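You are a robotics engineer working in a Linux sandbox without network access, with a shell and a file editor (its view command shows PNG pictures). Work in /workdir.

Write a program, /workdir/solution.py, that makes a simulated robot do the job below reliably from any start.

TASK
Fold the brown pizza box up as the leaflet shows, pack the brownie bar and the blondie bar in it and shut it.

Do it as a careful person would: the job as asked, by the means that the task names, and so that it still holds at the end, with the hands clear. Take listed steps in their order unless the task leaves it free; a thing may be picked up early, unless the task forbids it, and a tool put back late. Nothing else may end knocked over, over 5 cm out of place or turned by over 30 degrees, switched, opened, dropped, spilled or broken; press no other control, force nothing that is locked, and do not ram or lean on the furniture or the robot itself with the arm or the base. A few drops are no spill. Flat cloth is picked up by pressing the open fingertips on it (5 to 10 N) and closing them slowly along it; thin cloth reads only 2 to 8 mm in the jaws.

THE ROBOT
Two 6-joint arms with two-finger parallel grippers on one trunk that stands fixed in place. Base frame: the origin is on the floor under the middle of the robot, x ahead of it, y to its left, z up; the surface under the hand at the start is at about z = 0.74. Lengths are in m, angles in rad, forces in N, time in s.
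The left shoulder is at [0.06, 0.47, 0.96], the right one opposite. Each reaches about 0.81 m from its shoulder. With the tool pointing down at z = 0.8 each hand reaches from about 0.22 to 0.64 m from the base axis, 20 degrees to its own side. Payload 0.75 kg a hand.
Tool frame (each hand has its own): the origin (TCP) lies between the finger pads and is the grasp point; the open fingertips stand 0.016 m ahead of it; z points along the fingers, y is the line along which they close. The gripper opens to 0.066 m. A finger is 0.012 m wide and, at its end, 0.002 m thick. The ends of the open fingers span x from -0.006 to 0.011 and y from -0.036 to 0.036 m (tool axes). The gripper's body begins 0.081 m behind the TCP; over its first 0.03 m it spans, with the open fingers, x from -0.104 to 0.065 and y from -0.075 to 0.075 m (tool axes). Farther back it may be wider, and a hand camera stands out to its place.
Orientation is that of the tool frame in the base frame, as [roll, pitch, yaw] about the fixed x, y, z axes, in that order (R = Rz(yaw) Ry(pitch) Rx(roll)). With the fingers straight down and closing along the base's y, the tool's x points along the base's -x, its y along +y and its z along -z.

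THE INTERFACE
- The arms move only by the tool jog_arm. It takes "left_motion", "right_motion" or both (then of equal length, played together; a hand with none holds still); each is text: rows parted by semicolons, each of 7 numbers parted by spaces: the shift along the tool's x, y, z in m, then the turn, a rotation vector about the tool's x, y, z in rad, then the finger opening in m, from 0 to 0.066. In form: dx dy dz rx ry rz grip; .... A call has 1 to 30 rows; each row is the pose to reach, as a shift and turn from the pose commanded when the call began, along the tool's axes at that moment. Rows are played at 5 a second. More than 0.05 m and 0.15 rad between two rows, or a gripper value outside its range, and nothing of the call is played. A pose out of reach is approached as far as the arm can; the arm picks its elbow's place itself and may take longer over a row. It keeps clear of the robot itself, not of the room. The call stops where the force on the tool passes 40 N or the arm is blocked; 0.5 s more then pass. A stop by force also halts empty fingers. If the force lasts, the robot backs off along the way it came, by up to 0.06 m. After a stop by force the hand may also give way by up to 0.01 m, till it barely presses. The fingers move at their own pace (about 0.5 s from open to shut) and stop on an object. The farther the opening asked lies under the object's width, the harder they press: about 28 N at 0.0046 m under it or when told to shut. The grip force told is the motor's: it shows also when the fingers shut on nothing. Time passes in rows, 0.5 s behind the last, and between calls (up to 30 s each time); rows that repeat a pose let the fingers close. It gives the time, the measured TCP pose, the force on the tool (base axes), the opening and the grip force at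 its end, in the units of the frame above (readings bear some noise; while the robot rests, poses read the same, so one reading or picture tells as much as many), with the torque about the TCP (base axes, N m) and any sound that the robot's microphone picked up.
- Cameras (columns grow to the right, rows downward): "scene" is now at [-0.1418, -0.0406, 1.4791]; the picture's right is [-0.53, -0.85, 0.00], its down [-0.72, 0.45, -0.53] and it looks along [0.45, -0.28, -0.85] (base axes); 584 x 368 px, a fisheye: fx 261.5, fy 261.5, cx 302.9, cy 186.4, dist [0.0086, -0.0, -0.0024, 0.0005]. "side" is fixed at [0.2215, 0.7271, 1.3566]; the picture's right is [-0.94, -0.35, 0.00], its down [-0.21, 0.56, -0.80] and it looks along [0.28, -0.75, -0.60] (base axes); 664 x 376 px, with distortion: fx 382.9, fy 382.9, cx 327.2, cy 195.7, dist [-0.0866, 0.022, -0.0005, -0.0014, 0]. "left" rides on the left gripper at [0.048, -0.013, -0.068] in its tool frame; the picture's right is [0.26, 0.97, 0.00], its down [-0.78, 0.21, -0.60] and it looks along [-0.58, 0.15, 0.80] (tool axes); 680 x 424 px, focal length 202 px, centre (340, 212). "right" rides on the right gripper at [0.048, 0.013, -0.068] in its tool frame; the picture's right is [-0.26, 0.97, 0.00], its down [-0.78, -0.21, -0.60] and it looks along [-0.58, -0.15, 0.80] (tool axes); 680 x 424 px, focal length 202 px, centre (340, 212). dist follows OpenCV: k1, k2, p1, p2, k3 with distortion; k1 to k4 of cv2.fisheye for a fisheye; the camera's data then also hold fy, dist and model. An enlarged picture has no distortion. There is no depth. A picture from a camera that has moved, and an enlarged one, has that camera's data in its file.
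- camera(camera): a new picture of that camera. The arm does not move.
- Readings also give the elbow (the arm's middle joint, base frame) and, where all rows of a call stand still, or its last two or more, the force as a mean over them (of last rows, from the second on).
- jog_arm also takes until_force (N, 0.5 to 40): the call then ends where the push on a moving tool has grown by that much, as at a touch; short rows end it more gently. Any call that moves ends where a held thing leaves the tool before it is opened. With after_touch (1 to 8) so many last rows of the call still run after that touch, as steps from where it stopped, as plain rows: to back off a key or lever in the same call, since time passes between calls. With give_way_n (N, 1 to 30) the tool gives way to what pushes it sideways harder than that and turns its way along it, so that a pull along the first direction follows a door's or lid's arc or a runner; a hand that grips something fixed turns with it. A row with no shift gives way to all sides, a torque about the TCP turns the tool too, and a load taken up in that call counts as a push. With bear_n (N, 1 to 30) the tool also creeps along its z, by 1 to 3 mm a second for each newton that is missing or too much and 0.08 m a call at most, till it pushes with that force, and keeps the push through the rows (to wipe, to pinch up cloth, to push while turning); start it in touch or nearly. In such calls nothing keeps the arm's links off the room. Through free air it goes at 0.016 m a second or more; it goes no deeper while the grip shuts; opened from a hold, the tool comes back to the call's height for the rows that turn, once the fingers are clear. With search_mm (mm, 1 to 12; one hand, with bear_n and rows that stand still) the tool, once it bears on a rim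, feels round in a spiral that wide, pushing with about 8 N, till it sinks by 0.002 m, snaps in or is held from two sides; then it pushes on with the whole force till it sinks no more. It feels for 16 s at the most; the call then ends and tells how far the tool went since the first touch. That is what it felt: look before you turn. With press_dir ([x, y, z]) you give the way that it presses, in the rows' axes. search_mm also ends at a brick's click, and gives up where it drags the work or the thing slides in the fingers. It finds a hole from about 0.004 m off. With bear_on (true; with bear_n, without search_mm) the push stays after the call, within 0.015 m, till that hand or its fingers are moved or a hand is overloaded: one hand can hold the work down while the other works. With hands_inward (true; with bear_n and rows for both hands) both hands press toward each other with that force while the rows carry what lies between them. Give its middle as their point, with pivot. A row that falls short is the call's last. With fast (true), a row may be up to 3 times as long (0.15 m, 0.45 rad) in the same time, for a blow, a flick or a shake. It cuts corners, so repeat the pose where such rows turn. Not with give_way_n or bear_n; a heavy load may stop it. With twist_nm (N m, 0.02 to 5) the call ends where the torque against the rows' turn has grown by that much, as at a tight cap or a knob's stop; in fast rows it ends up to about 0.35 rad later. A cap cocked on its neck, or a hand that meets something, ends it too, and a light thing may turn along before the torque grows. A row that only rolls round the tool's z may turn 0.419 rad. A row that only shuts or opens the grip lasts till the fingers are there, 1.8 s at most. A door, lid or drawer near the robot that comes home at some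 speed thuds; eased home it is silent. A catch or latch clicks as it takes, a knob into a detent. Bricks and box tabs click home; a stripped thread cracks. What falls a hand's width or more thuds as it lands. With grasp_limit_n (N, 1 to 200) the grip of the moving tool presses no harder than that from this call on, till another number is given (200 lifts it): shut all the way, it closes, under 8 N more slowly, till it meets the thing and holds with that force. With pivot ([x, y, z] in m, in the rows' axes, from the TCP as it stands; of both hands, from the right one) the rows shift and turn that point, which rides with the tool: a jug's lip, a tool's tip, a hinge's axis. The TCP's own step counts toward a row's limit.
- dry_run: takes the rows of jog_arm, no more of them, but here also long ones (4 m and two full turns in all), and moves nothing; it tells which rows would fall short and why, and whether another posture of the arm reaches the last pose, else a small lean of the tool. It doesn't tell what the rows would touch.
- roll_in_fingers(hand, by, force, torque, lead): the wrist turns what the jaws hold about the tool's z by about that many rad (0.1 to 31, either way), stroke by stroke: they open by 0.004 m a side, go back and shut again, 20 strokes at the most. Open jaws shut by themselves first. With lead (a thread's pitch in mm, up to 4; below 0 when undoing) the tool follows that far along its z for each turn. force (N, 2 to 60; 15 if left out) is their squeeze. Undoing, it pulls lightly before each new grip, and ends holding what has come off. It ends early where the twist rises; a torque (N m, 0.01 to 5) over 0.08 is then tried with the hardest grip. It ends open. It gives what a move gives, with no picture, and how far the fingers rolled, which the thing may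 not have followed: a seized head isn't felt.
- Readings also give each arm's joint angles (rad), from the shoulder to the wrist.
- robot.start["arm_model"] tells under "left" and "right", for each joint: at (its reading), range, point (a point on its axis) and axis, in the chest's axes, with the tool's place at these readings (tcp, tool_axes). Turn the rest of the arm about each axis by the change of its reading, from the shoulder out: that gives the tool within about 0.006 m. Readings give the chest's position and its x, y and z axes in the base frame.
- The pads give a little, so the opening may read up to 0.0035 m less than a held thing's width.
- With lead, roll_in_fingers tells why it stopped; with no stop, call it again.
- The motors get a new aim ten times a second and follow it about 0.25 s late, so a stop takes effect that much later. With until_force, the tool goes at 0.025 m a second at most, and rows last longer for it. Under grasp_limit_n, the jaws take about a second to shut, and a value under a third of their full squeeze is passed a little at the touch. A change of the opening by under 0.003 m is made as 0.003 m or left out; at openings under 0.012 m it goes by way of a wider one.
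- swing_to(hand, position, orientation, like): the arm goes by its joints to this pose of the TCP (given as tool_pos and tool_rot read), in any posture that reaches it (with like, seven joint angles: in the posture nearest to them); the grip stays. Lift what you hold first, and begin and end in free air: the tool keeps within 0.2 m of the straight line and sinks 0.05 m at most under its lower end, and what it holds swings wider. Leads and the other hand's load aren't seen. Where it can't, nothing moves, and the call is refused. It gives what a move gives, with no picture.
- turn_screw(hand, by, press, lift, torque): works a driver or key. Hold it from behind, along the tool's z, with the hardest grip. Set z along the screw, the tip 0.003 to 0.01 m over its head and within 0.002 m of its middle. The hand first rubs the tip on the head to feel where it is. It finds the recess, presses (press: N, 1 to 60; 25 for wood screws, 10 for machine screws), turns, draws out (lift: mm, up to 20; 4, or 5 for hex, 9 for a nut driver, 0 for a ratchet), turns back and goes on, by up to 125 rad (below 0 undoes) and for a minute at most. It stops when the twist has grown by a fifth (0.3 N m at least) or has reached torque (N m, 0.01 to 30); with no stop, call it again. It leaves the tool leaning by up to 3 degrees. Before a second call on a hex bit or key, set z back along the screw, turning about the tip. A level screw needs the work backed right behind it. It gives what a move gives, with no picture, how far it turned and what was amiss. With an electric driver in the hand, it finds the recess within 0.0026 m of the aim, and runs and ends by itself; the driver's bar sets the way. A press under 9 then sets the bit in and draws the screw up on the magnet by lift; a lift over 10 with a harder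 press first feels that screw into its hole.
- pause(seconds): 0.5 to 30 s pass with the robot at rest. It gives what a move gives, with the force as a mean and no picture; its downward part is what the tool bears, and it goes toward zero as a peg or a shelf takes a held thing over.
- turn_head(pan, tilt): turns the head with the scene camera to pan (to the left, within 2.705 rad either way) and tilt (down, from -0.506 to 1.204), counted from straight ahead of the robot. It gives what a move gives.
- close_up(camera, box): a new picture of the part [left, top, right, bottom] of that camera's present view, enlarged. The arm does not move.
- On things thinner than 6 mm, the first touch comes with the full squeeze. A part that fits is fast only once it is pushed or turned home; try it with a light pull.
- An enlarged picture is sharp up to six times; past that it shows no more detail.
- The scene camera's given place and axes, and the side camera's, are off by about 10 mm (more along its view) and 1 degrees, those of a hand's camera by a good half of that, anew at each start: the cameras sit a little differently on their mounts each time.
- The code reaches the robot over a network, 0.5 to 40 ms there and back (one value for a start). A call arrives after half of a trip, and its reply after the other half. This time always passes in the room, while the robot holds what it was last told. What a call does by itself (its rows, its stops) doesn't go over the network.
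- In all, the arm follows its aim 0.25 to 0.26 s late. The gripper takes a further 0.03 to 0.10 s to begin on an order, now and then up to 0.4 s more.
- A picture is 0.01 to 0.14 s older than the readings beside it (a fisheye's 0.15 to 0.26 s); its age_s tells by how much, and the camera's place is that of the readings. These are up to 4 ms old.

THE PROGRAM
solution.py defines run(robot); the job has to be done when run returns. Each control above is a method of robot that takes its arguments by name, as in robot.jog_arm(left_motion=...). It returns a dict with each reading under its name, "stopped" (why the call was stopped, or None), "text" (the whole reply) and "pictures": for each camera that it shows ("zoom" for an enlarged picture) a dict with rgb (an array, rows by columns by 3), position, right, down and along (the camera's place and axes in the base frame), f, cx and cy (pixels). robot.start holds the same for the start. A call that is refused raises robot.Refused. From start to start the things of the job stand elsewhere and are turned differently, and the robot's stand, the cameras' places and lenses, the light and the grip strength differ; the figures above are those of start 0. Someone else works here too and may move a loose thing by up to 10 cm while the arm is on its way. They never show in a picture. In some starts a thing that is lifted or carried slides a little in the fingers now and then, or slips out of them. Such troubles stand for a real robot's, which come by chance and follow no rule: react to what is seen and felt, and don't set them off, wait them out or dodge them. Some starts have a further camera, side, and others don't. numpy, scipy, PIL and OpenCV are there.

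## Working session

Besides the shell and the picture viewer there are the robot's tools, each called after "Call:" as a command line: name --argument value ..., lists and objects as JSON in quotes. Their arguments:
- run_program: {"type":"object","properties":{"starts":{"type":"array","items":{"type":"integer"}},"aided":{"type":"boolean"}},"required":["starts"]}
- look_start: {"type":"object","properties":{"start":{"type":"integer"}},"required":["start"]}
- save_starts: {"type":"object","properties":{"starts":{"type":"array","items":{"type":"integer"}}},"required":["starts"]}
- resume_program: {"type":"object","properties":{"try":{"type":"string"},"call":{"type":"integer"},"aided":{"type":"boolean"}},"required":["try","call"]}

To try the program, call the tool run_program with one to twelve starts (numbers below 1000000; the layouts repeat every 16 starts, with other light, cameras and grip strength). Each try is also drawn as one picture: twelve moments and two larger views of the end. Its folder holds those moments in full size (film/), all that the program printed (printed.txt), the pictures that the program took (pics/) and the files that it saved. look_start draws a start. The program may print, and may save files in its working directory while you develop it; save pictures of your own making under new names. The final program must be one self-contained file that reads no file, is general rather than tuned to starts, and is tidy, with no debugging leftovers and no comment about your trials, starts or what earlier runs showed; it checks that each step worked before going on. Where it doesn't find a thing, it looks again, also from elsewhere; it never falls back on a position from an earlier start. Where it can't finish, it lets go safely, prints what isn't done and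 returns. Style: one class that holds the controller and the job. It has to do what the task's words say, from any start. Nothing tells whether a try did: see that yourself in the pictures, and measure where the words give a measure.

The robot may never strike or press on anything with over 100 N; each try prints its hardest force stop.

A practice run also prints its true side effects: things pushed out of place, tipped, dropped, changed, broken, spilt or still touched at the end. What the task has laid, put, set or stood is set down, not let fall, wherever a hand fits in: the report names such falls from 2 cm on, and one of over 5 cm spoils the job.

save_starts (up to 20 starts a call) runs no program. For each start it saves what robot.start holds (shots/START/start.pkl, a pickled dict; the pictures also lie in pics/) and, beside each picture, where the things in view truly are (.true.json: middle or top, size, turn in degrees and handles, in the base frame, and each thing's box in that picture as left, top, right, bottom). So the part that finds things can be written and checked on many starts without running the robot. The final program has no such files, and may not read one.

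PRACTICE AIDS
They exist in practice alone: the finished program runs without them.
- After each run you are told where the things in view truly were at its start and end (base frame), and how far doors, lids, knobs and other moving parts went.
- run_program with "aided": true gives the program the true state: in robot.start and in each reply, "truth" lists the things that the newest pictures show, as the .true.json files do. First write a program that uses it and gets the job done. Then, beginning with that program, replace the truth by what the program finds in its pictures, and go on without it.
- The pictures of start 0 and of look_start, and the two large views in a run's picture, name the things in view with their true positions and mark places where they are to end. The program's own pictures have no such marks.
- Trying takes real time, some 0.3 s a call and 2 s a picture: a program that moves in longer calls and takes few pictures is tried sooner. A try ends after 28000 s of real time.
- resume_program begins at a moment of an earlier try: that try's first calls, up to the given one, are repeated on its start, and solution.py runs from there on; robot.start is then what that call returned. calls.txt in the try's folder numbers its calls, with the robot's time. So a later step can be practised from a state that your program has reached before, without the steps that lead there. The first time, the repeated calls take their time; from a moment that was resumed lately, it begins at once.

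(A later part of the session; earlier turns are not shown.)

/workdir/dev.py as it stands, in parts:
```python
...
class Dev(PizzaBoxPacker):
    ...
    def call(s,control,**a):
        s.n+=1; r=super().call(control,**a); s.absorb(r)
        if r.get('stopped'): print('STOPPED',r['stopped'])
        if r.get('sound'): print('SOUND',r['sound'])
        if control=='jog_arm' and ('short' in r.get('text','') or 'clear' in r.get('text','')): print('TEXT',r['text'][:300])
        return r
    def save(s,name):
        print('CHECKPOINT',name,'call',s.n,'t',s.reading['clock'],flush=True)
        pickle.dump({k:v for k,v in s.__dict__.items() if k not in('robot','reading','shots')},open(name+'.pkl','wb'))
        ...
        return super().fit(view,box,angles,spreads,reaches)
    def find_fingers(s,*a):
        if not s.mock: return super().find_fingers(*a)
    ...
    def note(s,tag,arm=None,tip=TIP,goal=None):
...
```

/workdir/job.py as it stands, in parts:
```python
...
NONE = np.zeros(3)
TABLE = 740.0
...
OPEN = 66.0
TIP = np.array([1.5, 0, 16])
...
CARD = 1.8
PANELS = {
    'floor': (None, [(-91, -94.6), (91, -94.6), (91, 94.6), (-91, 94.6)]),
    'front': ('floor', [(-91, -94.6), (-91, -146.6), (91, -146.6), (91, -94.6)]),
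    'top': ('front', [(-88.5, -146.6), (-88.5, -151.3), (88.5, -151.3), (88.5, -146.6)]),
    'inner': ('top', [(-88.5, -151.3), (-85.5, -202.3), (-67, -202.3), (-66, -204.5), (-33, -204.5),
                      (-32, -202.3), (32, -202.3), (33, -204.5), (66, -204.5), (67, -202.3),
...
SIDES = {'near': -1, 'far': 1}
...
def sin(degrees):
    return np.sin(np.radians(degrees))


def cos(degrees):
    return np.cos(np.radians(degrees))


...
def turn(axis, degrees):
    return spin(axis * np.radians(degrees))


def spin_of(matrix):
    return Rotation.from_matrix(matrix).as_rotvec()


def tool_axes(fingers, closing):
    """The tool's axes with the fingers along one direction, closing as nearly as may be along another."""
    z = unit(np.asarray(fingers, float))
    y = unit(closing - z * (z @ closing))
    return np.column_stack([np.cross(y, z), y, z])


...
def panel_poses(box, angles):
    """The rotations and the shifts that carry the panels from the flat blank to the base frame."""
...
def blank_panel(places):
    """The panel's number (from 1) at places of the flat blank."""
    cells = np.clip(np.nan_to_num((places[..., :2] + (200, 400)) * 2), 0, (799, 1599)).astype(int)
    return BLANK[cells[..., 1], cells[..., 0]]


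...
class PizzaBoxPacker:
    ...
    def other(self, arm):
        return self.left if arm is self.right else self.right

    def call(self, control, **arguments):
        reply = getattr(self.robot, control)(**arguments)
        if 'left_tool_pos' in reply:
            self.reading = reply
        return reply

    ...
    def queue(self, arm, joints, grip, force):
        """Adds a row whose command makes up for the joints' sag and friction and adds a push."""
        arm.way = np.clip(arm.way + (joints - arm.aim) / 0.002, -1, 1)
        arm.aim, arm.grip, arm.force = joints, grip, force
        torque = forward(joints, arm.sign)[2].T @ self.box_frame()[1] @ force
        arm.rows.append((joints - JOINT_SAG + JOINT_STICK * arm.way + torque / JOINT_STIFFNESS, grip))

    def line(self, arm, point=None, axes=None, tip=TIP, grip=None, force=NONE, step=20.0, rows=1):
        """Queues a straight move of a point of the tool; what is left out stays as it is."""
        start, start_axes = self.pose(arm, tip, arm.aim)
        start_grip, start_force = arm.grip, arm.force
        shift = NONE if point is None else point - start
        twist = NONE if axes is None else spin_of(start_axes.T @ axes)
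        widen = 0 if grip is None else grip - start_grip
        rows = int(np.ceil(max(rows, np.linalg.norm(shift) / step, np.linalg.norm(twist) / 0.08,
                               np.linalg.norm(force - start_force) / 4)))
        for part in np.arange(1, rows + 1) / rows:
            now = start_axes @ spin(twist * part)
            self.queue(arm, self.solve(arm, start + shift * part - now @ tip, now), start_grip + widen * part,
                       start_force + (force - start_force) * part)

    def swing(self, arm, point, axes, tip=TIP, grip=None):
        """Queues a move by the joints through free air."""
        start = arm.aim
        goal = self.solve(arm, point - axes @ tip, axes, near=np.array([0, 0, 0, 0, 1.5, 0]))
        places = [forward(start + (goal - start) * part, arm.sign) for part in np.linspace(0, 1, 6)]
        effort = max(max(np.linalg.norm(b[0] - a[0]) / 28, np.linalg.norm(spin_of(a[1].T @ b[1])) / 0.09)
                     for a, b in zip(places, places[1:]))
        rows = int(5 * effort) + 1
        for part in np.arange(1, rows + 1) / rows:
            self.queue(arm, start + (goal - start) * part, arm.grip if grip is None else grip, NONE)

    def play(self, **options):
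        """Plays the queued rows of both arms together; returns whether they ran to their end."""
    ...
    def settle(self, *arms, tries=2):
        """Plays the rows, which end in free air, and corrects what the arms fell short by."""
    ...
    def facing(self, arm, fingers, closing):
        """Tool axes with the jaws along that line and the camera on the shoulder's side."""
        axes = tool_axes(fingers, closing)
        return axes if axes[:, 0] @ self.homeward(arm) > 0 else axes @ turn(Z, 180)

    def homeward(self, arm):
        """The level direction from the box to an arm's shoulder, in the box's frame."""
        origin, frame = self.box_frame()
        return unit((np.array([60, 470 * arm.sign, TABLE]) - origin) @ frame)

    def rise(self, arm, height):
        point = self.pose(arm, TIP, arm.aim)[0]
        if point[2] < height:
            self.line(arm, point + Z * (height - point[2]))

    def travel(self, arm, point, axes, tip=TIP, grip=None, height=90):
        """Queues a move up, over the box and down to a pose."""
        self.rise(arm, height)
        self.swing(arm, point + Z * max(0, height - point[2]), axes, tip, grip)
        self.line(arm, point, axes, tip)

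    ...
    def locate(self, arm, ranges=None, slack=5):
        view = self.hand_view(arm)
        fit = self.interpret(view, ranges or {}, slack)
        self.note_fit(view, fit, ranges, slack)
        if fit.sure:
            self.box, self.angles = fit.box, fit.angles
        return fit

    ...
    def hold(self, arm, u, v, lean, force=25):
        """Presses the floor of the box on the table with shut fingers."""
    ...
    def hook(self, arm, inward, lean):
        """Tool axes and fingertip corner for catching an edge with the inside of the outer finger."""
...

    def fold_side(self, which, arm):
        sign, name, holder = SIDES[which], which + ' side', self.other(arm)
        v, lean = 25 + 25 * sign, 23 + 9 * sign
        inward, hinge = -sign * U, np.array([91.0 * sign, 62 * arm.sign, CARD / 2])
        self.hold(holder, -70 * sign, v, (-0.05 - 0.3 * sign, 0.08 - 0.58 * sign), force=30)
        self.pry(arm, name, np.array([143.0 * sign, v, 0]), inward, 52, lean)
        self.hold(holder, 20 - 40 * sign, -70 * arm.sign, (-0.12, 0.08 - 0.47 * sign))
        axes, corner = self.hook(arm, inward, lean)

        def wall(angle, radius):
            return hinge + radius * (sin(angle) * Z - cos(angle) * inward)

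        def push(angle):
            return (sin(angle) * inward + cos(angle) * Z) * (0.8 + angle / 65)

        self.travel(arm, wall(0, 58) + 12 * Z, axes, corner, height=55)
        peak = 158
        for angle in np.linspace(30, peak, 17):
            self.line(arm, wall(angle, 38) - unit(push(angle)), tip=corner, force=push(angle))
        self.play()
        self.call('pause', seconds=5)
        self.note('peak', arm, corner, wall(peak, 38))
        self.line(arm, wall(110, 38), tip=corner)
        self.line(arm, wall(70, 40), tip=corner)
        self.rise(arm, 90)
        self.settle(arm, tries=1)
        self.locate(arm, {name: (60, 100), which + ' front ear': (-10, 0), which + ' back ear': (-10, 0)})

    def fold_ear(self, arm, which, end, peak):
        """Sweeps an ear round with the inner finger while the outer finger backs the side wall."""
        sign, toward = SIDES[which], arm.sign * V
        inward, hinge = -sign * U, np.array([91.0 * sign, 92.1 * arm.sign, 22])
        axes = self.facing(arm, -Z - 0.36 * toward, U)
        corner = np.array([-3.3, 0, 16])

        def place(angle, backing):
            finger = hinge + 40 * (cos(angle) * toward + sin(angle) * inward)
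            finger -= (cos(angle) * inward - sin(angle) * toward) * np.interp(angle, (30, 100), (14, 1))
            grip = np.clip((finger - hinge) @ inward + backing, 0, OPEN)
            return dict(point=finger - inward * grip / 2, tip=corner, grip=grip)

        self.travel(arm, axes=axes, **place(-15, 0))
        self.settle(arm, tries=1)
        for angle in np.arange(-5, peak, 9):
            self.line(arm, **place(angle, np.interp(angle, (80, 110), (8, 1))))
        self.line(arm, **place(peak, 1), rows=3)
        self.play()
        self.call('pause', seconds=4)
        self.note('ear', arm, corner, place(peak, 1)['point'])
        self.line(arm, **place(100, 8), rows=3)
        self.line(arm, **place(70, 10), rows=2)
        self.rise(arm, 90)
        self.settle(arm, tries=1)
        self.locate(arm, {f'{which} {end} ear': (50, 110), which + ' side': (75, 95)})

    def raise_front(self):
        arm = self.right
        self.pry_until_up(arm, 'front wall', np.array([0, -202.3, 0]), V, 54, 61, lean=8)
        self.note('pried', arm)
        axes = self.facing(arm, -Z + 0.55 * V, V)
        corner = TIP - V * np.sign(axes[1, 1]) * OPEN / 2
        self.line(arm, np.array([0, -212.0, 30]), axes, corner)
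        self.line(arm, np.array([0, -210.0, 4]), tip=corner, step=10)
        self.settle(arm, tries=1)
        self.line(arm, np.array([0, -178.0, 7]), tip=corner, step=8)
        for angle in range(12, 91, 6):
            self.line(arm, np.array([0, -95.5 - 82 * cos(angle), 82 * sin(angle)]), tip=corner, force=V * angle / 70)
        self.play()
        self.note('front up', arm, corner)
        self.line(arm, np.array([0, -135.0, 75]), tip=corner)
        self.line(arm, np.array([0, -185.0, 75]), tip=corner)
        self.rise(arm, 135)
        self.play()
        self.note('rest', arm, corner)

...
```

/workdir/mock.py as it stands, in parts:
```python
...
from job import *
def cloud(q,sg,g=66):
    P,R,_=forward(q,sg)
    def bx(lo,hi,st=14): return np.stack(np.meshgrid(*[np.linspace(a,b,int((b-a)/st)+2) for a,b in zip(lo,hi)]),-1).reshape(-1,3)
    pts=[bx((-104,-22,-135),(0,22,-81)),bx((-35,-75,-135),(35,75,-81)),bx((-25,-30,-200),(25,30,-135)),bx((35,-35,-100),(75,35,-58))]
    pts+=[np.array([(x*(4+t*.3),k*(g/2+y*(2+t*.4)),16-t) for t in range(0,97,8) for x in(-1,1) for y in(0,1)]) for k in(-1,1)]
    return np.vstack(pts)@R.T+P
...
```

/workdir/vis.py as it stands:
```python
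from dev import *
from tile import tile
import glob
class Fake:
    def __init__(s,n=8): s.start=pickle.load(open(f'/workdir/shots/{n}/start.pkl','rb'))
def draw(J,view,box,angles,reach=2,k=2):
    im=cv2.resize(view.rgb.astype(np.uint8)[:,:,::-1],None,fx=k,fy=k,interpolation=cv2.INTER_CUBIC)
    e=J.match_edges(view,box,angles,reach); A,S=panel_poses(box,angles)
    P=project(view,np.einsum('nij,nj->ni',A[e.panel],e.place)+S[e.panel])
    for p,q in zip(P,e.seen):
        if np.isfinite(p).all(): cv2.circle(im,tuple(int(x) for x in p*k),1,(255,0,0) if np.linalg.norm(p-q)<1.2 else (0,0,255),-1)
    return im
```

Call:
resume_program --try "019_start4" --call 40 --aided true

```text
start 4: the program ran to its end; ended at 204 s after 42 calls; force stops 2, the hardest at 47 N; side effects: none; picture: runs/025_start4/film.png
truly, at the start (base frame, m): brown pizza box middle [0.343, -0.025, 0.741], turned -17.0 degrees; brownie bar middle [0.293, -0.313, 0.75], turned 20.0 degrees; brown pizza box inside top [0.343, -0.024, 0.742], turned -17.0 degrees; blondie bar middle [0.483, -0.318, 0.75], turned -19.0 degrees; brown pizza box left side middle [0.231, 0.009, 0.741], turned to 0.0 degrees (shut 90.0, open 0.0); brown pizza box front wall middle [0.308, -0.14, 0.741], turned to -0.0 degrees (shut 90.0, open 0.0); brown pizza box left front ear middle [0.196, -0.107, 0.741], turned to -0.0 degrees (shut 90.0, open 0.0); brown pizza box wall top middle [0.3, -0.168, 0.741], turned to -0.0 degrees (shut 90.0, open 0.0); brown pizza box back wall middle [0.378, 0.091, 0.741], turned to -0.0 degrees (shut 90.0, open 0.0); brown pizza box left back ear middle [0.266, 0.124, 0.741], turned to 0.0 degrees (shut 90.0, open 0.0); brown pizza box inner wall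 middle [0.291, -0.194, 0.741], turned to -0.0 degrees (shut 90.0, open 0.0); brown pizza box right side middle [0.455, -0.059, 0.741], turned to 0.0 degrees (shut 90.0, open 0.0); brown pizza box right front ear middle [0.419, -0.175, 0.741], turned to -0.0 degrees (shut 90.0, open 0.0); brown pizza box right back ear middle [0.489, 0.056, 0.741], turned to 0.0 degrees (shut 90.0, open 0.0); brown pizza box lid middle [0.412, 0.203, 0.741], turned to 0.0 degrees (shut 90.0, open 0.0); brown pizza box left lid wing middle [0.309, 0.238, 0.741], turned to 0.0 degrees (shut 90.0, open 0.0)
truly, at the end (base frame, m): brown pizza box middle [0.411, 0.043, 0.741], turned -6.0 degrees; brownie bar middle [0.293, -0.313, 0.75], turned 20.0 degrees; brown pizza box inside top [0.411, 0.044, 0.742], turned -6.0 degrees; blondie bar middle [0.483, -0.318, 0.75], turned -19.0 degrees; brown pizza box right side middle [0.511, 0.032, 0.766], turned to 68.3 degrees (shut 90.0, open 0.0); brown pizza box right front ear middle [0.5, -0.089, 0.764], turned to -5.7 degrees (shut 90.0, open 0.0); brown pizza box right back ear middle [0.526, 0.151, 0.764], turned to -5.8 degrees (shut 90.0, open 0.0); brown pizza box back wall middle [0.423, 0.163, 0.741], turned to 0.2 degrees (shut 90.0, open 0.0); brown pizza box inner wall middle [0.392, -0.133, 0.742], turned to 1.3 degrees (shut 90.0, open 0.0); brown pizza box wall top middle [0.395, -0.105, 0.741], turned to 0.7 degrees (shut 90.0, open 0.0); brown pizza box front wall middle [0.398, -0.077, 0.741], turned to -0.7 degrees (shut 90.0, open 0.0); brown pizza box left side middle [0.321, 0.052, 0.767], turned to 92.8 degrees (shut 90.0, open 0.0); brown pizza box left back ear middle [0.317, 0.168, 0.767], turned to -36.3 degrees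 (shut 90.0, open 0.0); brown pizza box left front ear middle [0.303, -0.067, 0.768], turned to -9.9 degrees (shut 90.0, open 0.0); brown pizza box lid middle [0.436, 0.279, 0.741], turned to -0.1 degrees (shut 90.0, open 0.0); brown pizza box right lid wing middle [0.544, 0.271, 0.741], turned to 0.1 degrees (shut 90.0, open 0.0)
truly, parts that move: brown pizza box left side turns from 90 (shut) to 0 (open) degrees: 0 at the start, 0 to 160.8 on the way, 92.8 at the end; brown pizza box front wall turns from 90 (shut) to 0 (open) degrees: -0 at the start, -0.7 to 0.3 on the way, -0.7 at the end; brown pizza box left front ear turns from 90 (shut) to 0 (open) degrees: -0 at the start, -70.5 to -0 on the way, -9.9 at the end; brown pizza box wall top turns from 90 (shut) to 0 (open) degrees: -0 at the start, -0 to 0.7 on the way, 0.7 at the end; brown pizza box back wall turns from 90 (shut) to 0 (open) degrees: -0 at the start, -0.5 to 0.3 on the way, 0.2 at the end; brown pizza box left back ear turns from 90 (shut) to 0 (open) degrees: 0 at the start, -70.4 to 0.2 on the way, -36.3 at the end; brown pizza box inner wall turns from 90 (shut) to 0 (open) degrees: -0 at the start, -0 to 1.3 on the way, 1.3 at the end; brown pizza box right side turns from 90 (shut) to 0 (open) degrees: 0 at the start, 0 to 146.7 on the way, 68.3 at the end
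  fit#44 141/213  dbox [ 1.2  0.2 -0.2] true-fit [-4.5  2.5 -0. ] FS:3/0
lift err [-2.  -0.   1.7] FS=29 BOX [-4.5  3.5 -0. ]
scoop err [ 4.1 -0.6  4.6] FS=67
  fit#49 181/225  dbox [ 0.3  1.3 -0. ] true-fit [-4.9  2.2 -0. ] FS:31/31
peak err [ 7.  -2.8  7.4] FS=147 FFE=-20 FBE=-20 BOX [-5.9 -3.8  0.7]
  fit#55 173/212  dbox [-2.3 -8.1  0.2] true-fit [-3.5  4.2  0.5] FS:84/85 FFE:-7/-6 FBE:-8/-6
TEXT clock: 136.6
left_tool_pos: [0.4639, -0.0083, 0.7533]
left_tool_rot: [-2.967, 0.564, 1.482]
left_force: [2.1, -3.7, 16.2]
left_torque: [-0.01, 0.11, -0.08]
left_grip_width: 0.0
left_grip_force: 17.1
left_joint angles: [0.7, 1.194, 0.0, 0.702, 0.621, 1.141, -1.248]
left_elbow: [0.29, 0.2761, 1.0151]

  fit#61 204/328  dbox [ 0.1  1.7 -0.2] true-fit [-4.6  2.5  0.7] FS:81/65 FBE:-10/-6
lift err [ 5.9 -0.2  0.6] FS=66 FFE=-6 FBE=-6 NS=27 BOX [-3.6  2.5  0.7]
scoop err [0.9 0.3 3.5] NS=71
  fit#66 232/341  dbox [0.9 1.  0.1] true-fit [-4.5  1.5  0.6] FS:76/65 FBE:-11/-6 NS:33/33
peak err [-2.4 -0.6 -0. ] FS=68 NS=161 NFE=-70 NBE=-70 BOX [-6.5  5.5  0.6]
  fit#72 246/399  dbox [-2.8  3.3  0.1] true-fit [-3.7  2.2  0.5] FS:80/68 FFE:-4/-6 FBE:-11/-6 NS:99/93 NFE:-0/-36 NBE:-4/-36
CHECKPOINT sides call 72 t 176.2
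STOPPED stopped in row 9 (right hand): the force on the tool passed its limit at 47 N (the readings are from after the stop); the commanded pose is now the measured one
STOPPED stopped in row 3 (right hand): the force on the tool passed its limit at 41 N (the readings are from after the stop); the commanded pose is now the measured one
ear err [-39.9 -54.6  25. ] NS=84 NFE=-32 NBE=-45 BOX [ 4.3 10.2 -0.7]
  fit#77 197/465 UNSURE dbox [  6.1 -10.5  -3.8] true-fit [ 9.2 56.7  0.2] FS:75/68 FBE:-11/-6 NS:99/93 NFE:106/-10 NBE:-2/-36
ear err [-2.3  1.  -0.7] NS=93 NFE=-10 NBE=-36 BOX [15.3 46.2 -3.6]
  fit#82 108/502 UNSURE dbox [ 3.8 -7.3 -1.4] true-fit [11.5 53.6 -2.2] FS:87/68 FFE:102/-6 FBE:-11/-6 NS:98/93 NFE:-0/-10 NBE:-3/-36
CHECKPOINT ears call 82 t 204.0
```

```bash
cd /workdir
python3 - <<'E'
s=open('mock.py').read()
s=s.replace("def cloud(q,sg,g=66):","def cloud(q,sg,g=66,fingers=True):")
s=s.replace("bx((35,-35,-100),(75,35,-58))]","bx((35,-28 if sg>0 else -2,-100),(66,2 if sg>0 else 28,-64))]")
s=s.replace("    pts+=[np","    if fingers: pts+=[np")
open('mock.py','w').write(s)
s=open('dev.py').read()
s=s.replace("    def find_fingers(s,*a):","""    def queue(s,arm,joints,grip,force):
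        super().queue(arm,joints,grip,force)
        if s.mock:
            from mock import cloud
            from scipy.spatial import cKDTree
            G=np.stack(np.meshgrid(np.arange(-142,143,6.),np.arange(-204,376,6.),[0.]),-1).reshape(-1,3); k=blank_panel(G).astype(int)-1; G,k=G[k>=0],k[k>=0]
            A,S=panel_poses(s.box,s.angles); P=np.einsum('nij,nj->ni',A[k],G)+S[k]
            d,i=cKDTree(P).query(cloud(joints+arm.offsets,arm.sign,grip,False)); j=d.argmin()
            if d[j]<12: print('WARN box',arm.name,list(PANELS)[k[i[j]]].replace(' ','_'),round(d[j]),s.robot.calls+1)
    def find_fingers(s,*a):""")
s=s.replace("print('TEXT',r['text'][:300])","print('TEXT',[l for l in r['text'].split('\\n') if 'short' in l or 'clear' in l])")
open('dev.py','w').write(s)
s=open('job.py').read()
a=s.index("    def fold_side(self"); b=s.index("    def fold_ear(self")
s=s[:a]+'''    def pry_side(self, which, arm):
        sign = SIDES[which]
        v = 25 + 25 * sign
        self.hold(self.other(arm), -70 * sign, v, (-0.05 - 0.27 * sign, 0.08 - 0.55 * sign), force=30)
        self.pry(arm, which + ' side', np.array([143.0 * sign, v, 0]), -sign * U, 52, 23 + 9 * sign)

    def crease_side(self, which, arm, peak=143):
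        """Bends a side wall far over and holds it there, so that it springs back to about upright."""
        sign, name = SIDES[which], which + ' side'
        inward, hinge = -sign * U, np.array([91.0 * sign, 62 * arm.sign, CARD / 2])
        axes, corner = self.hook(arm, inward, 23 + 9 * sign)

        def wall(angle, radius=38):
            return hinge + radius * (sin(angle) * Z - cos(angle) * inward) - sin(angle) * inward - cos(angle) * Z

        self.travel(arm, wall(15, 60), axes, corner, OPEN)
        for angle in np.linspace(30, 125, 12):
            self.line(arm, wall(angle), tip=corner)
        self.settle(arm, tries=1)
        self.note('125', arm, corner, wall(125))
        self.line(arm, wall(peak), tip=corner, rows=3)
        self.settle(arm, tries=3)
        self.call('pause', seconds=4)
        self.note('peak', arm, corner, wall(peak))
        self.line(arm, wall(105), tip=corner)
        self.line(arm, wall(60, 42), tip=corner)
        self.rise(arm, 90)
        self.settle(arm, tries=1)
        self.locate(arm, {name: (65, 100), which + ' front ear': (-30, 0), which + ' back ear': (-30, 0)})

    def raise_sides(self):
        self.pry_side('near', self.right)
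        self.stand_by(self.left)
        self.pry_side('far', self.left)
        self.hold(self.right, -20, -70, (-0.12, -0.4))
        self.crease_side('far', self.left)
        self.stand_by(self.right)
        self.hold(self.left, 45, 70, (-0.05, 0.55))
        self.crease_side('near', self.right)

    def stand_by(self, arm):
        """Takes a hand up and back toward its shoulder, out of the other's way."""
        home = self.homeward(arm)
        self.travel(arm, np.array([20, 200 * arm.sign, 140.0]), self.facing(arm, -Z - 0.15 * home, U), grip=arm.grip)
        self.play()

'''+s[b:]
open('job.py','w').write(s)
E
cat > solution.py <<'E'
import sys; sys.path.insert(0,'/workdir')
from dev import *
def run(robot):
    J=Dev(robot,'019_start4/dragged')
    J.raise_sides()
    J.save('sides')
    J.fold_ear(J.right,'near','front',135)
    J.fold_ear(J.right,'far','front',135)
    J.save('ears')
E
python3 mock.py 4
```

```text
WARN hands 16 6
WARN hands 22 7
WARN plate 14 7
WARN hands 14 16
WARN plate 10 32
time 121 calls 46
```

Call:
resume_program --try "019_start4" --call 40 --aided true

```text
start 4: the program ran to its end; ended at 208 s after 48 calls; force stops 1, the hardest at 40 N; side effects: none; picture: runs/026_start4/film.png
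truly, at the start (base frame, m): brown pizza box middle [0.343, -0.025, 0.741], turned -17.0 degrees; brownie bar middle [0.293, -0.313, 0.75], turned 20.0 degrees; brown pizza box inside top [0.343, -0.024, 0.742], turned -17.0 degrees; blondie bar middle [0.483, -0.318, 0.75], turned -19.0 degrees; brown pizza box left side middle [0.231, 0.009, 0.741], turned to 0.0 degrees (shut 90.0, open 0.0); brown pizza box front wall middle [0.308, -0.14, 0.741], turned to -0.0 degrees (shut 90.0, open 0.0); brown pizza box left front ear middle [0.196, -0.107, 0.741], turned to -0.0 degrees (shut 90.0, open 0.0); brown pizza box wall top middle [0.3, -0.168, 0.741], turned to -0.0 degrees (shut 90.0, open 0.0); brown pizza box back wall middle [0.378, 0.091, 0.741], turned to -0.0 degrees (shut 90.0, open 0.0); brown pizza box left back ear middle [0.266, 0.124, 0.741], turned to 0.0 degrees (shut 90.0, open 0.0); brown pizza box inner wall middle [0.291, -0.194, 0.741], turned to -0.0 degrees (shut 90.0, open 0.0); brown pizza box right side middle [0.455, -0.059, 0.741], turned to 0.0 degrees (shut 90.0, open 0.0); brown pizza box right front ear middle [0.419, -0.175, 0.741], turned to -0.0 degrees (shut 90.0, open 0.0); brown pizza box right back ear middle [0.489, 0.056, 0.741], turned to 0.0 degrees (shut 90.0, open 0.0); brown pizza box lid middle [0.412, 0.203, 0.741], turned to 0.0 degrees (shut 90.0, open 0.0); brown pizza box left lid wing middle [0.309, 0.238, 0.741], turned to 0.0 degrees (shut 90.0, open 0.0)
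truly, at the end (base frame, m): brown pizza box middle [0.438, 0.011, 0.741], turned 9.0 degrees; brownie bar middle [0.293, -0.313, 0.75], turned 20.0 degrees; brown pizza box inside top [0.437, 0.012, 0.742], turned 9.0 degrees; blondie bar middle [0.483, -0.318, 0.75], turned -19.0 degrees; brown pizza box back wall middle [0.418, 0.13, 0.741], turned to 0.4 degrees (shut 90.0, open 0.0); brown pizza box right back ear middle [0.519, 0.145, 0.765], turned to -6.2 degrees (shut 90.0, open 0.0); brown pizza box right side middle [0.535, 0.027, 0.766], turned to 73.0 degrees (shut 90.0, open 0.0); brown pizza box front wall middle [0.457, -0.108, 0.741], turned to -0.6 degrees (shut 90.0, open 0.0); brown pizza box wall top middle [0.461, -0.136, 0.741], turned to 0.3 degrees (shut 90.0, open 0.0); brown pizza box inner wall middle [0.466, -0.164, 0.741], turned to 0.8 degrees (shut 90.0, open 0.0); brown pizza box left front ear middle [0.366, -0.124, 0.767], turned to 1.6 degrees (shut 90.0, open 0.0); brown pizza box left back ear middle [0.323, 0.114, 0.766], turned to -8.5 degrees (shut 90.0, open 0.0); brown pizza box right front ear middle [0.558, -0.092, 0.765], turned to -7.2 degrees (shut 90.0, open 0.0); brown pizza box left side middle [0.346, -0.004, 0.767], turned to 85.7 degrees (shut 90.0, open 0.0); brown pizza box lid middle [0.4, 0.246, 0.741], turned to -0.3 degrees (shut 90.0, open 0.0); brown pizza box right lid wing middle [0.506, 0.267, 0.742], turned to 1.3 degrees (shut 90.0, open 0.0)
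truly, parts that move: brown pizza box left side turns from 90 (shut) to 0 (open) degrees: 0 at the start, 0 to 147.1 on the way, 85.7 at the end; brown pizza box front wall turns from 90 (shut) to 0 (open) degrees: -0 at the start, -6.5 to -0 on the way, -0.6 at the end; brown pizza box left front ear turns from 90 (shut) to 0 (open) degrees: -0 at the start, -22.4 to 11.3 on the way, 1.6 at the end; brown pizza box wall top turns from 90 (shut) to 0 (open) degrees: -0 at the start, -0 to 2.5 on the way, 0.3 at the end; brown pizza box back wall turns from 90 (shut) to 0 (open) degrees: -0 at the start, -0 to 7.7 on the way, 0.4 at the end; brown pizza box left back ear turns from 90 (shut) to 0 (open) degrees: 0 at the start, -22.3 to 0 on the way, -8.5 at the end; brown pizza box inner wall turns from 90 (shut) to 0 (open) degrees: -0 at the start, -0 to 2.6 on the way, 0.8 at the end; brown pizza box right side turns from 90 (shut) to 0 (open) degrees: 0 at the start, 0 to 147.9 on the way, 73 at the end
  fit#44 232/336  dbox [ 1.2  0.7 -0.3] true-fit [-4.5  1.1  0.1] 
lift err [ 4.9 -0.1  1. ] NS=28 BOX [-4.5  1.1  0.1]
scoop err [1.7 0.1 3.8] NS=73
  fit#49 259/346  dbox [ 0.4 -1.1  0. ] true-fit [-4.9  2.1  0.1] NS:34/34
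  fit#54 136/191  dbox [-10.2  11.1   0.4] true-fit [-3.7  2.   0.4] FS:2/0 NS:33/34
lift err [-2.1  0.   2.6] FS=30 NS=34
scoop err [ 1.1 -1.9  4.1] FS=70
  fit#59 196/223  dbox [ 0.3  0.6 -0. ] true-fit [-4.   1.4  0.4] FS:34/33
125 err [ 7.8 -0.9  8.3] FS=109 BOX [-6.  -3.6  0.4]
peak err [-0.9 -0.8 -1.1] FS=148 FFE=-24 FBE=-24
  fit#68 182/230  dbox [-2.1 -5.3 -0.2] true-fit [-3.9  1.8  0.6] FS:86/86 FFE:-4/-9 FBE:-9/-9 NS:37/34
125 err [-7.4  2.  -1.4] FS=85 FFE=-9 FBE=-9 NS=125 BOX [-9.9 -7.2  0. ]
peak err [ 0.7  1.5 -0.6] NS=147 NFE=-22 NBE=-22 BOX [-6.9 -8.2  1.2]
  fit#78 302/392  dbox [-3.3 -2.9  1.1] true-fit [-3.6 -5.3  0.8] FS:84/85 FFE:-4/-9 NS:88/86 NFE:-7/-9 NBE:1/-8
CHECKPOINT sides call 78 t 177.8
STOPPED stopped in row 14 (right hand): the force on the tool passed its limit at 40 N (the readings are from after the stop); the commanded pose is now the measured one
ear err [ -4.5 -41.7  -2.3] front=-5 top=2 inner=2 NS=121 NFE=10 NBE=-8 BOX [16.4 17.7 -0.5] TILT 1
  fit#83 37/503 UNSURE dbox [11.2  5.3 -3.4] true-fit [14.1 -0.6  0.3] back:0/8 lid:0/3 FFE:-3/-9 FBE:-9/-3 FW:0/3 NS:94/94 NFE:51/9 NBE:1/-8
ear err [-3.5  2.2  0.4] front=-1 top=0 FS=73 FBE=-6 NS=86 NFE=2 BOX [53.4 10.7 11. ]
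  fit#88 92/531 UNSURE dbox [10.2  0.1  0.6] true-fit [43.2 10.6 10.4] FS:88/73 FFE:62/-7 FBE:-9/-6 NFE:-7/2 NBE:0/-8
CHECKPOINT ears call 88 t 208.1
```

```bash
cd /workdir
python3 - <<'E'
s=open('job.py').read()
s=s.replace("np.linalg.norm(twist) / 0.08","np.linalg.norm(twist) / 0.12").replace("np.linalg.norm(spin_of(a[1].T @ b[1])) / 0.09","np.linalg.norm(spin_of(a[1].T @ b[1])) / 0.115")
a=s.index("    def fold_ear(self"); b=s.index("    def raise_front(self")
s=s[:a]+'''    def on_panel(self, name, spot, angles=None):
        """Where a spot of the flat blank now is in the box's frame, and how its panel is turned."""
        axes, shift = (part[list(PANELS).index(name)] for part in panel_poses(NONE, {**self.angles, **(angles or {})}))
        return axes @ (*spot, CARD / 2) + shift - TABLE * Z, axes

    def hover(self, arm, point, axes, tip=TIP, grip=None, ranges=None):
        """Goes to a place near the work and finds the box anew from there."""
        self.travel(arm, point, axes, tip, grip)
        self.settle(arm, tries=1)
        return self.locate(arm, ranges)

    def pinch_fold(self, arm, name, spot, fingers, peak):
        """Pinches a panel at a spot and bends it over its hinge, so that it springs back to 0.6 of that."""
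        def grasp(angle, back=0):
            point, axes = self.on_panel(name, spot, {name: angle})
            return point - back * (axes @ jaws)[:, 2], axes @ jaws

        jaws = tool_axes(fingers, Z)
        if grasp(peak / 2)[1][:, 0] @ self.homeward(arm) < 0:
            jaws = jaws @ turn(Z, 180)
        self.hover(arm, *grasp(self.angles[name], 55), grip=36)
        start = self.angles[name]
        self.line(arm, *grasp(start), step=12)
        self.line(arm, grip=0)
        self.line(arm, rows=3)
        for angle in np.linspace(start, peak, int(peak - start) // 6 + 1):
            self.line(arm, *grasp(angle))
        self.play()
        self.call('pause', seconds=4)
        self.note('peak', arm, TIP, grasp(peak)[0])
        for angle in np.linspace(peak, 0.6 * peak, 10):
            self.line(arm, *grasp(angle))
        self.line(arm, grip=OPEN / 2)
        self.line(arm, rows=2)
        self.line(arm, *grasp(0.6 * peak, 60), grip=OPEN)
        self.settle(arm, tries=1)
        self.locate(arm, {name: (0.4 * peak, 0.7 * peak)})

    def fold_ear(self, which, end, peak):
        arm, sign = self.right if end == 'front' else self.left, SIDES[which]
        self.pinch_fold(arm, f'{which} {end} ear', (119 * sign, 127 * arm.sign), -sign * U, peak)

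'''+s[b:]
s=s.replace("""        self.travel(arm, wall(15, 60), axes, corner, OPEN)
""","""        self.hover(arm, wall(15, 62) + 50 * Z, axes, corner, OPEN)
        self.line(arm, wall(15, 60), axes, corner)
""")
s=s.replace("peak=143","peak=141")
open('job.py','w').write(s)
E
cat > solution.py <<'E'
import sys; sys.path.insert(0,'/workdir')
from dev import *
def run(robot):
    J=Dev(robot,'026_start4/sides')
    J.fold_ear('near','front',135)
    J.fold_ear('far','front',135)
    J.save('ears')
E
python3 mock.py 4
```

```text
time 42 calls 15
```

Call:
resume_program --try "026_start4" --call 78 --aided true

```text
start 4: the program ran to its end; ended at 225 s after 15 calls; force stops 0; side effects: bake box is still touched; picture: runs/027_start4/film.png
truly, at the start (base frame, m): brown pizza box middle [0.343, -0.025, 0.741], turned -17.0 degrees; brownie bar middle [0.293, -0.313, 0.75], turned 20.0 degrees; brown pizza box inside top [0.343, -0.024, 0.742], turned -17.0 degrees; blondie bar middle [0.483, -0.318, 0.75], turned -19.0 degrees; brown pizza box left side middle [0.231, 0.009, 0.741], turned to 0.0 degrees (shut 90.0, open 0.0); brown pizza box front wall middle [0.308, -0.14, 0.741], turned to -0.0 degrees (shut 90.0, open 0.0); brown pizza box left front ear middle [0.196, -0.107, 0.741], turned to -0.0 degrees (shut 90.0, open 0.0); brown pizza box wall top middle [0.3, -0.168, 0.741], turned to -0.0 degrees (shut 90.0, open 0.0); brown pizza box back wall middle [0.378, 0.091, 0.741], turned to -0.0 degrees (shut 90.0, open 0.0); brown pizza box left back ear middle [0.266, 0.124, 0.741], turned to 0.0 degrees (shut 90.0, open 0.0); brown pizza box inner wall middle [0.291, -0.194, 0.741], turned to -0.0 degrees (shut 90.0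, open 0.0); brown pizza box right side middle [0.455, -0.059, 0.741], turned to 0.0 degrees (shut 90.0, open 0.0); brown pizza box right front ear middle [0.419, -0.175, 0.741], turned to -0.0 degrees (shut 90.0, open 0.0); brown pizza box right back ear middle [0.489, 0.056, 0.741], turned to 0.0 degrees (shut 90.0, open 0.0); brown pizza box lid middle [0.412, 0.203, 0.741], turned to 0.0 degrees (shut 90.0, open 0.0); brown pizza box left lid wing middle [0.309, 0.238, 0.741], turned to 0.0 degrees (shut 90.0, open 0.0)
truly, at the end (base frame, m): brown pizza box middle [0.381, -0.004, 0.741], turned -2.0 degrees; brownie bar middle [0.293, -0.313, 0.75], turned 20.0 degrees; brown pizza box inside top [0.381, -0.003, 0.742], turned -2.0 degrees; blondie bar middle [0.483, -0.318, 0.75], turned -19.0 degrees; brown pizza box right back ear middle [0.481, 0.113, 0.766], turned to -8.6 degrees (shut 90.0, open 0.0); brown pizza box back wall middle [0.384, 0.116, 0.741], turned to 0.5 degrees (shut 90.0, open 0.0); brown pizza box right front ear middle [0.443, -0.104, 0.769], turned to 77.7 degrees (shut 90.0, open 0.0); brown pizza box right side middle [0.474, -0.007, 0.767], turned to 86.1 degrees (shut 90.0, open 0.0); brown pizza box front wall middle [0.378, -0.125, 0.741], turned to -0.0 degrees (shut 90.0, open 0.0); brown pizza box wall top middle [0.377, -0.153, 0.741], turned to 0.3 degrees (shut 90.0, open 0.0); brown pizza box inner wall middle [0.376, -0.181, 0.741], turned to -0.0 degrees (shut 90.0, open 0.0); brown pizza box left back ear middle [0.287, 0.118, 0.766], turned to -8.5 degrees (shut 90.0, open 0.0); brown pizza box left front ear middle [0.314, -0.101, 0.769], turned to 77.4 degrees (shut 90.0, open 0.0); brown pizza box lid middle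 [0.387, 0.233, 0.741], turned to -0.4 degrees (shut 90.0, open 0.0); brown pizza box left side middle [0.288, -0.002, 0.767], turned to 85.9 degrees (shut 90.0, open 0.0); brown pizza box right lid wing middle [0.496, 0.234, 0.741], turned to 0.2 degrees (shut 90.0, open 0.0)
truly, parts that move: brown pizza box left side turns from 90 (shut) to 0 (open) degrees: 0 at the start, 0 to 147.1 on the way, 85.9 at the end; brown pizza box front wall turns from 90 (shut) to 0 (open) degrees: -0 at the start, -0 to -0 on the way, -0 at the end; brown pizza box left front ear turns from 90 (shut) to 0 (open) degrees: -0 at the start, -22.4 to 134.6 on the way, 77.4 at the end; brown pizza box wall top turns from 90 (shut) to 0 (open) degrees: -0 at the start, -0 to 0.4 on the way, 0.3 at the end; brown pizza box back wall turns from 90 (shut) to 0 (open) degrees: -0 at the start, -0 to 0.5 on the way, 0.5 at the end; brown pizza box left back ear turns from 90 (shut) to 0 (open) degrees: 0 at the start, -22.3 to 0 on the way, -8.5 at the end; brown pizza box inner wall turns from 90 (shut) to 0 (open) degrees: -0 at the start, -0 to -0 on the way, -0 at the end; brown pizza box right side turns from 90 (shut) to 0 (open) degrees: 0 at the start, 0 to 147.9 on the way, 86.1 at the end
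  fit#81 99/181  dbox [-0.3 -8.6  0. ] true-fit [-3.4  3.3  0.8] FFE:-6/-9 NS:89/86 NFE:-8/-9 NBE:1/-8
peak err [ 0.5 -0.2  0.6] FS=85 FFE=-9 FBE=-9 NS=88 NFE=135 NBE=-8 BOX [-3.4  3.3  0.8]
  fit#86 205/288  dbox [ 2.5  0.  -0. ] true-fit [-5.8  3.3  0.8] FS:86/85 FFE:-10/-9 NS:87/86 NFE:54/77 NBE:1/-8
  fit#88 210/452 UNSURE dbox [-1.2  2.9  0. ] true-fit [-4.7  0.4  0.7] FS:84/85 FFE:-8/-9 NS:88/86 NFE:57/77 NBE:0/-8
peak err [-2.8  1.  -0.6] FFE=135 NS=86 NFE=77 BOX [-5.8  4.3  0.1]
  fit#93 153/231  dbox [-0.4  1.   0.3] true-fit [-5.4  3.3 -0.2] FS:87/86 FFE:80/78 FBE:-10/-9 NFE:54/77 NBE:1/-8
CHECKPOINT ears call 93 t 225.4
```

```bash
cd /workdir && python3 ev.py 027 81 86 88 93
```

```text
81 right 99/181 True [-3.4  3.3  0.8] FFE:-6±0.6/-9 NS:89±0.5/86 NBE:1±3.0/-8 0.1s
86 right 205/288 True [-5.8  3.3  0.8] NFE:54±10.0/77 NBE:1±3.0/-8 0.5s
88 right 210/452 False [-4.7  0.4  0.7] NS:88±0.8/86 NFE:57±1.7/77 NBE:0±2.7/-8 0.1s
93 right 153/231 True [-5.4  3.3 -0.2] FFE:80±0.5/78 NFE:54±3.0/77 NBE:1±3.0/-8 0.5s
```

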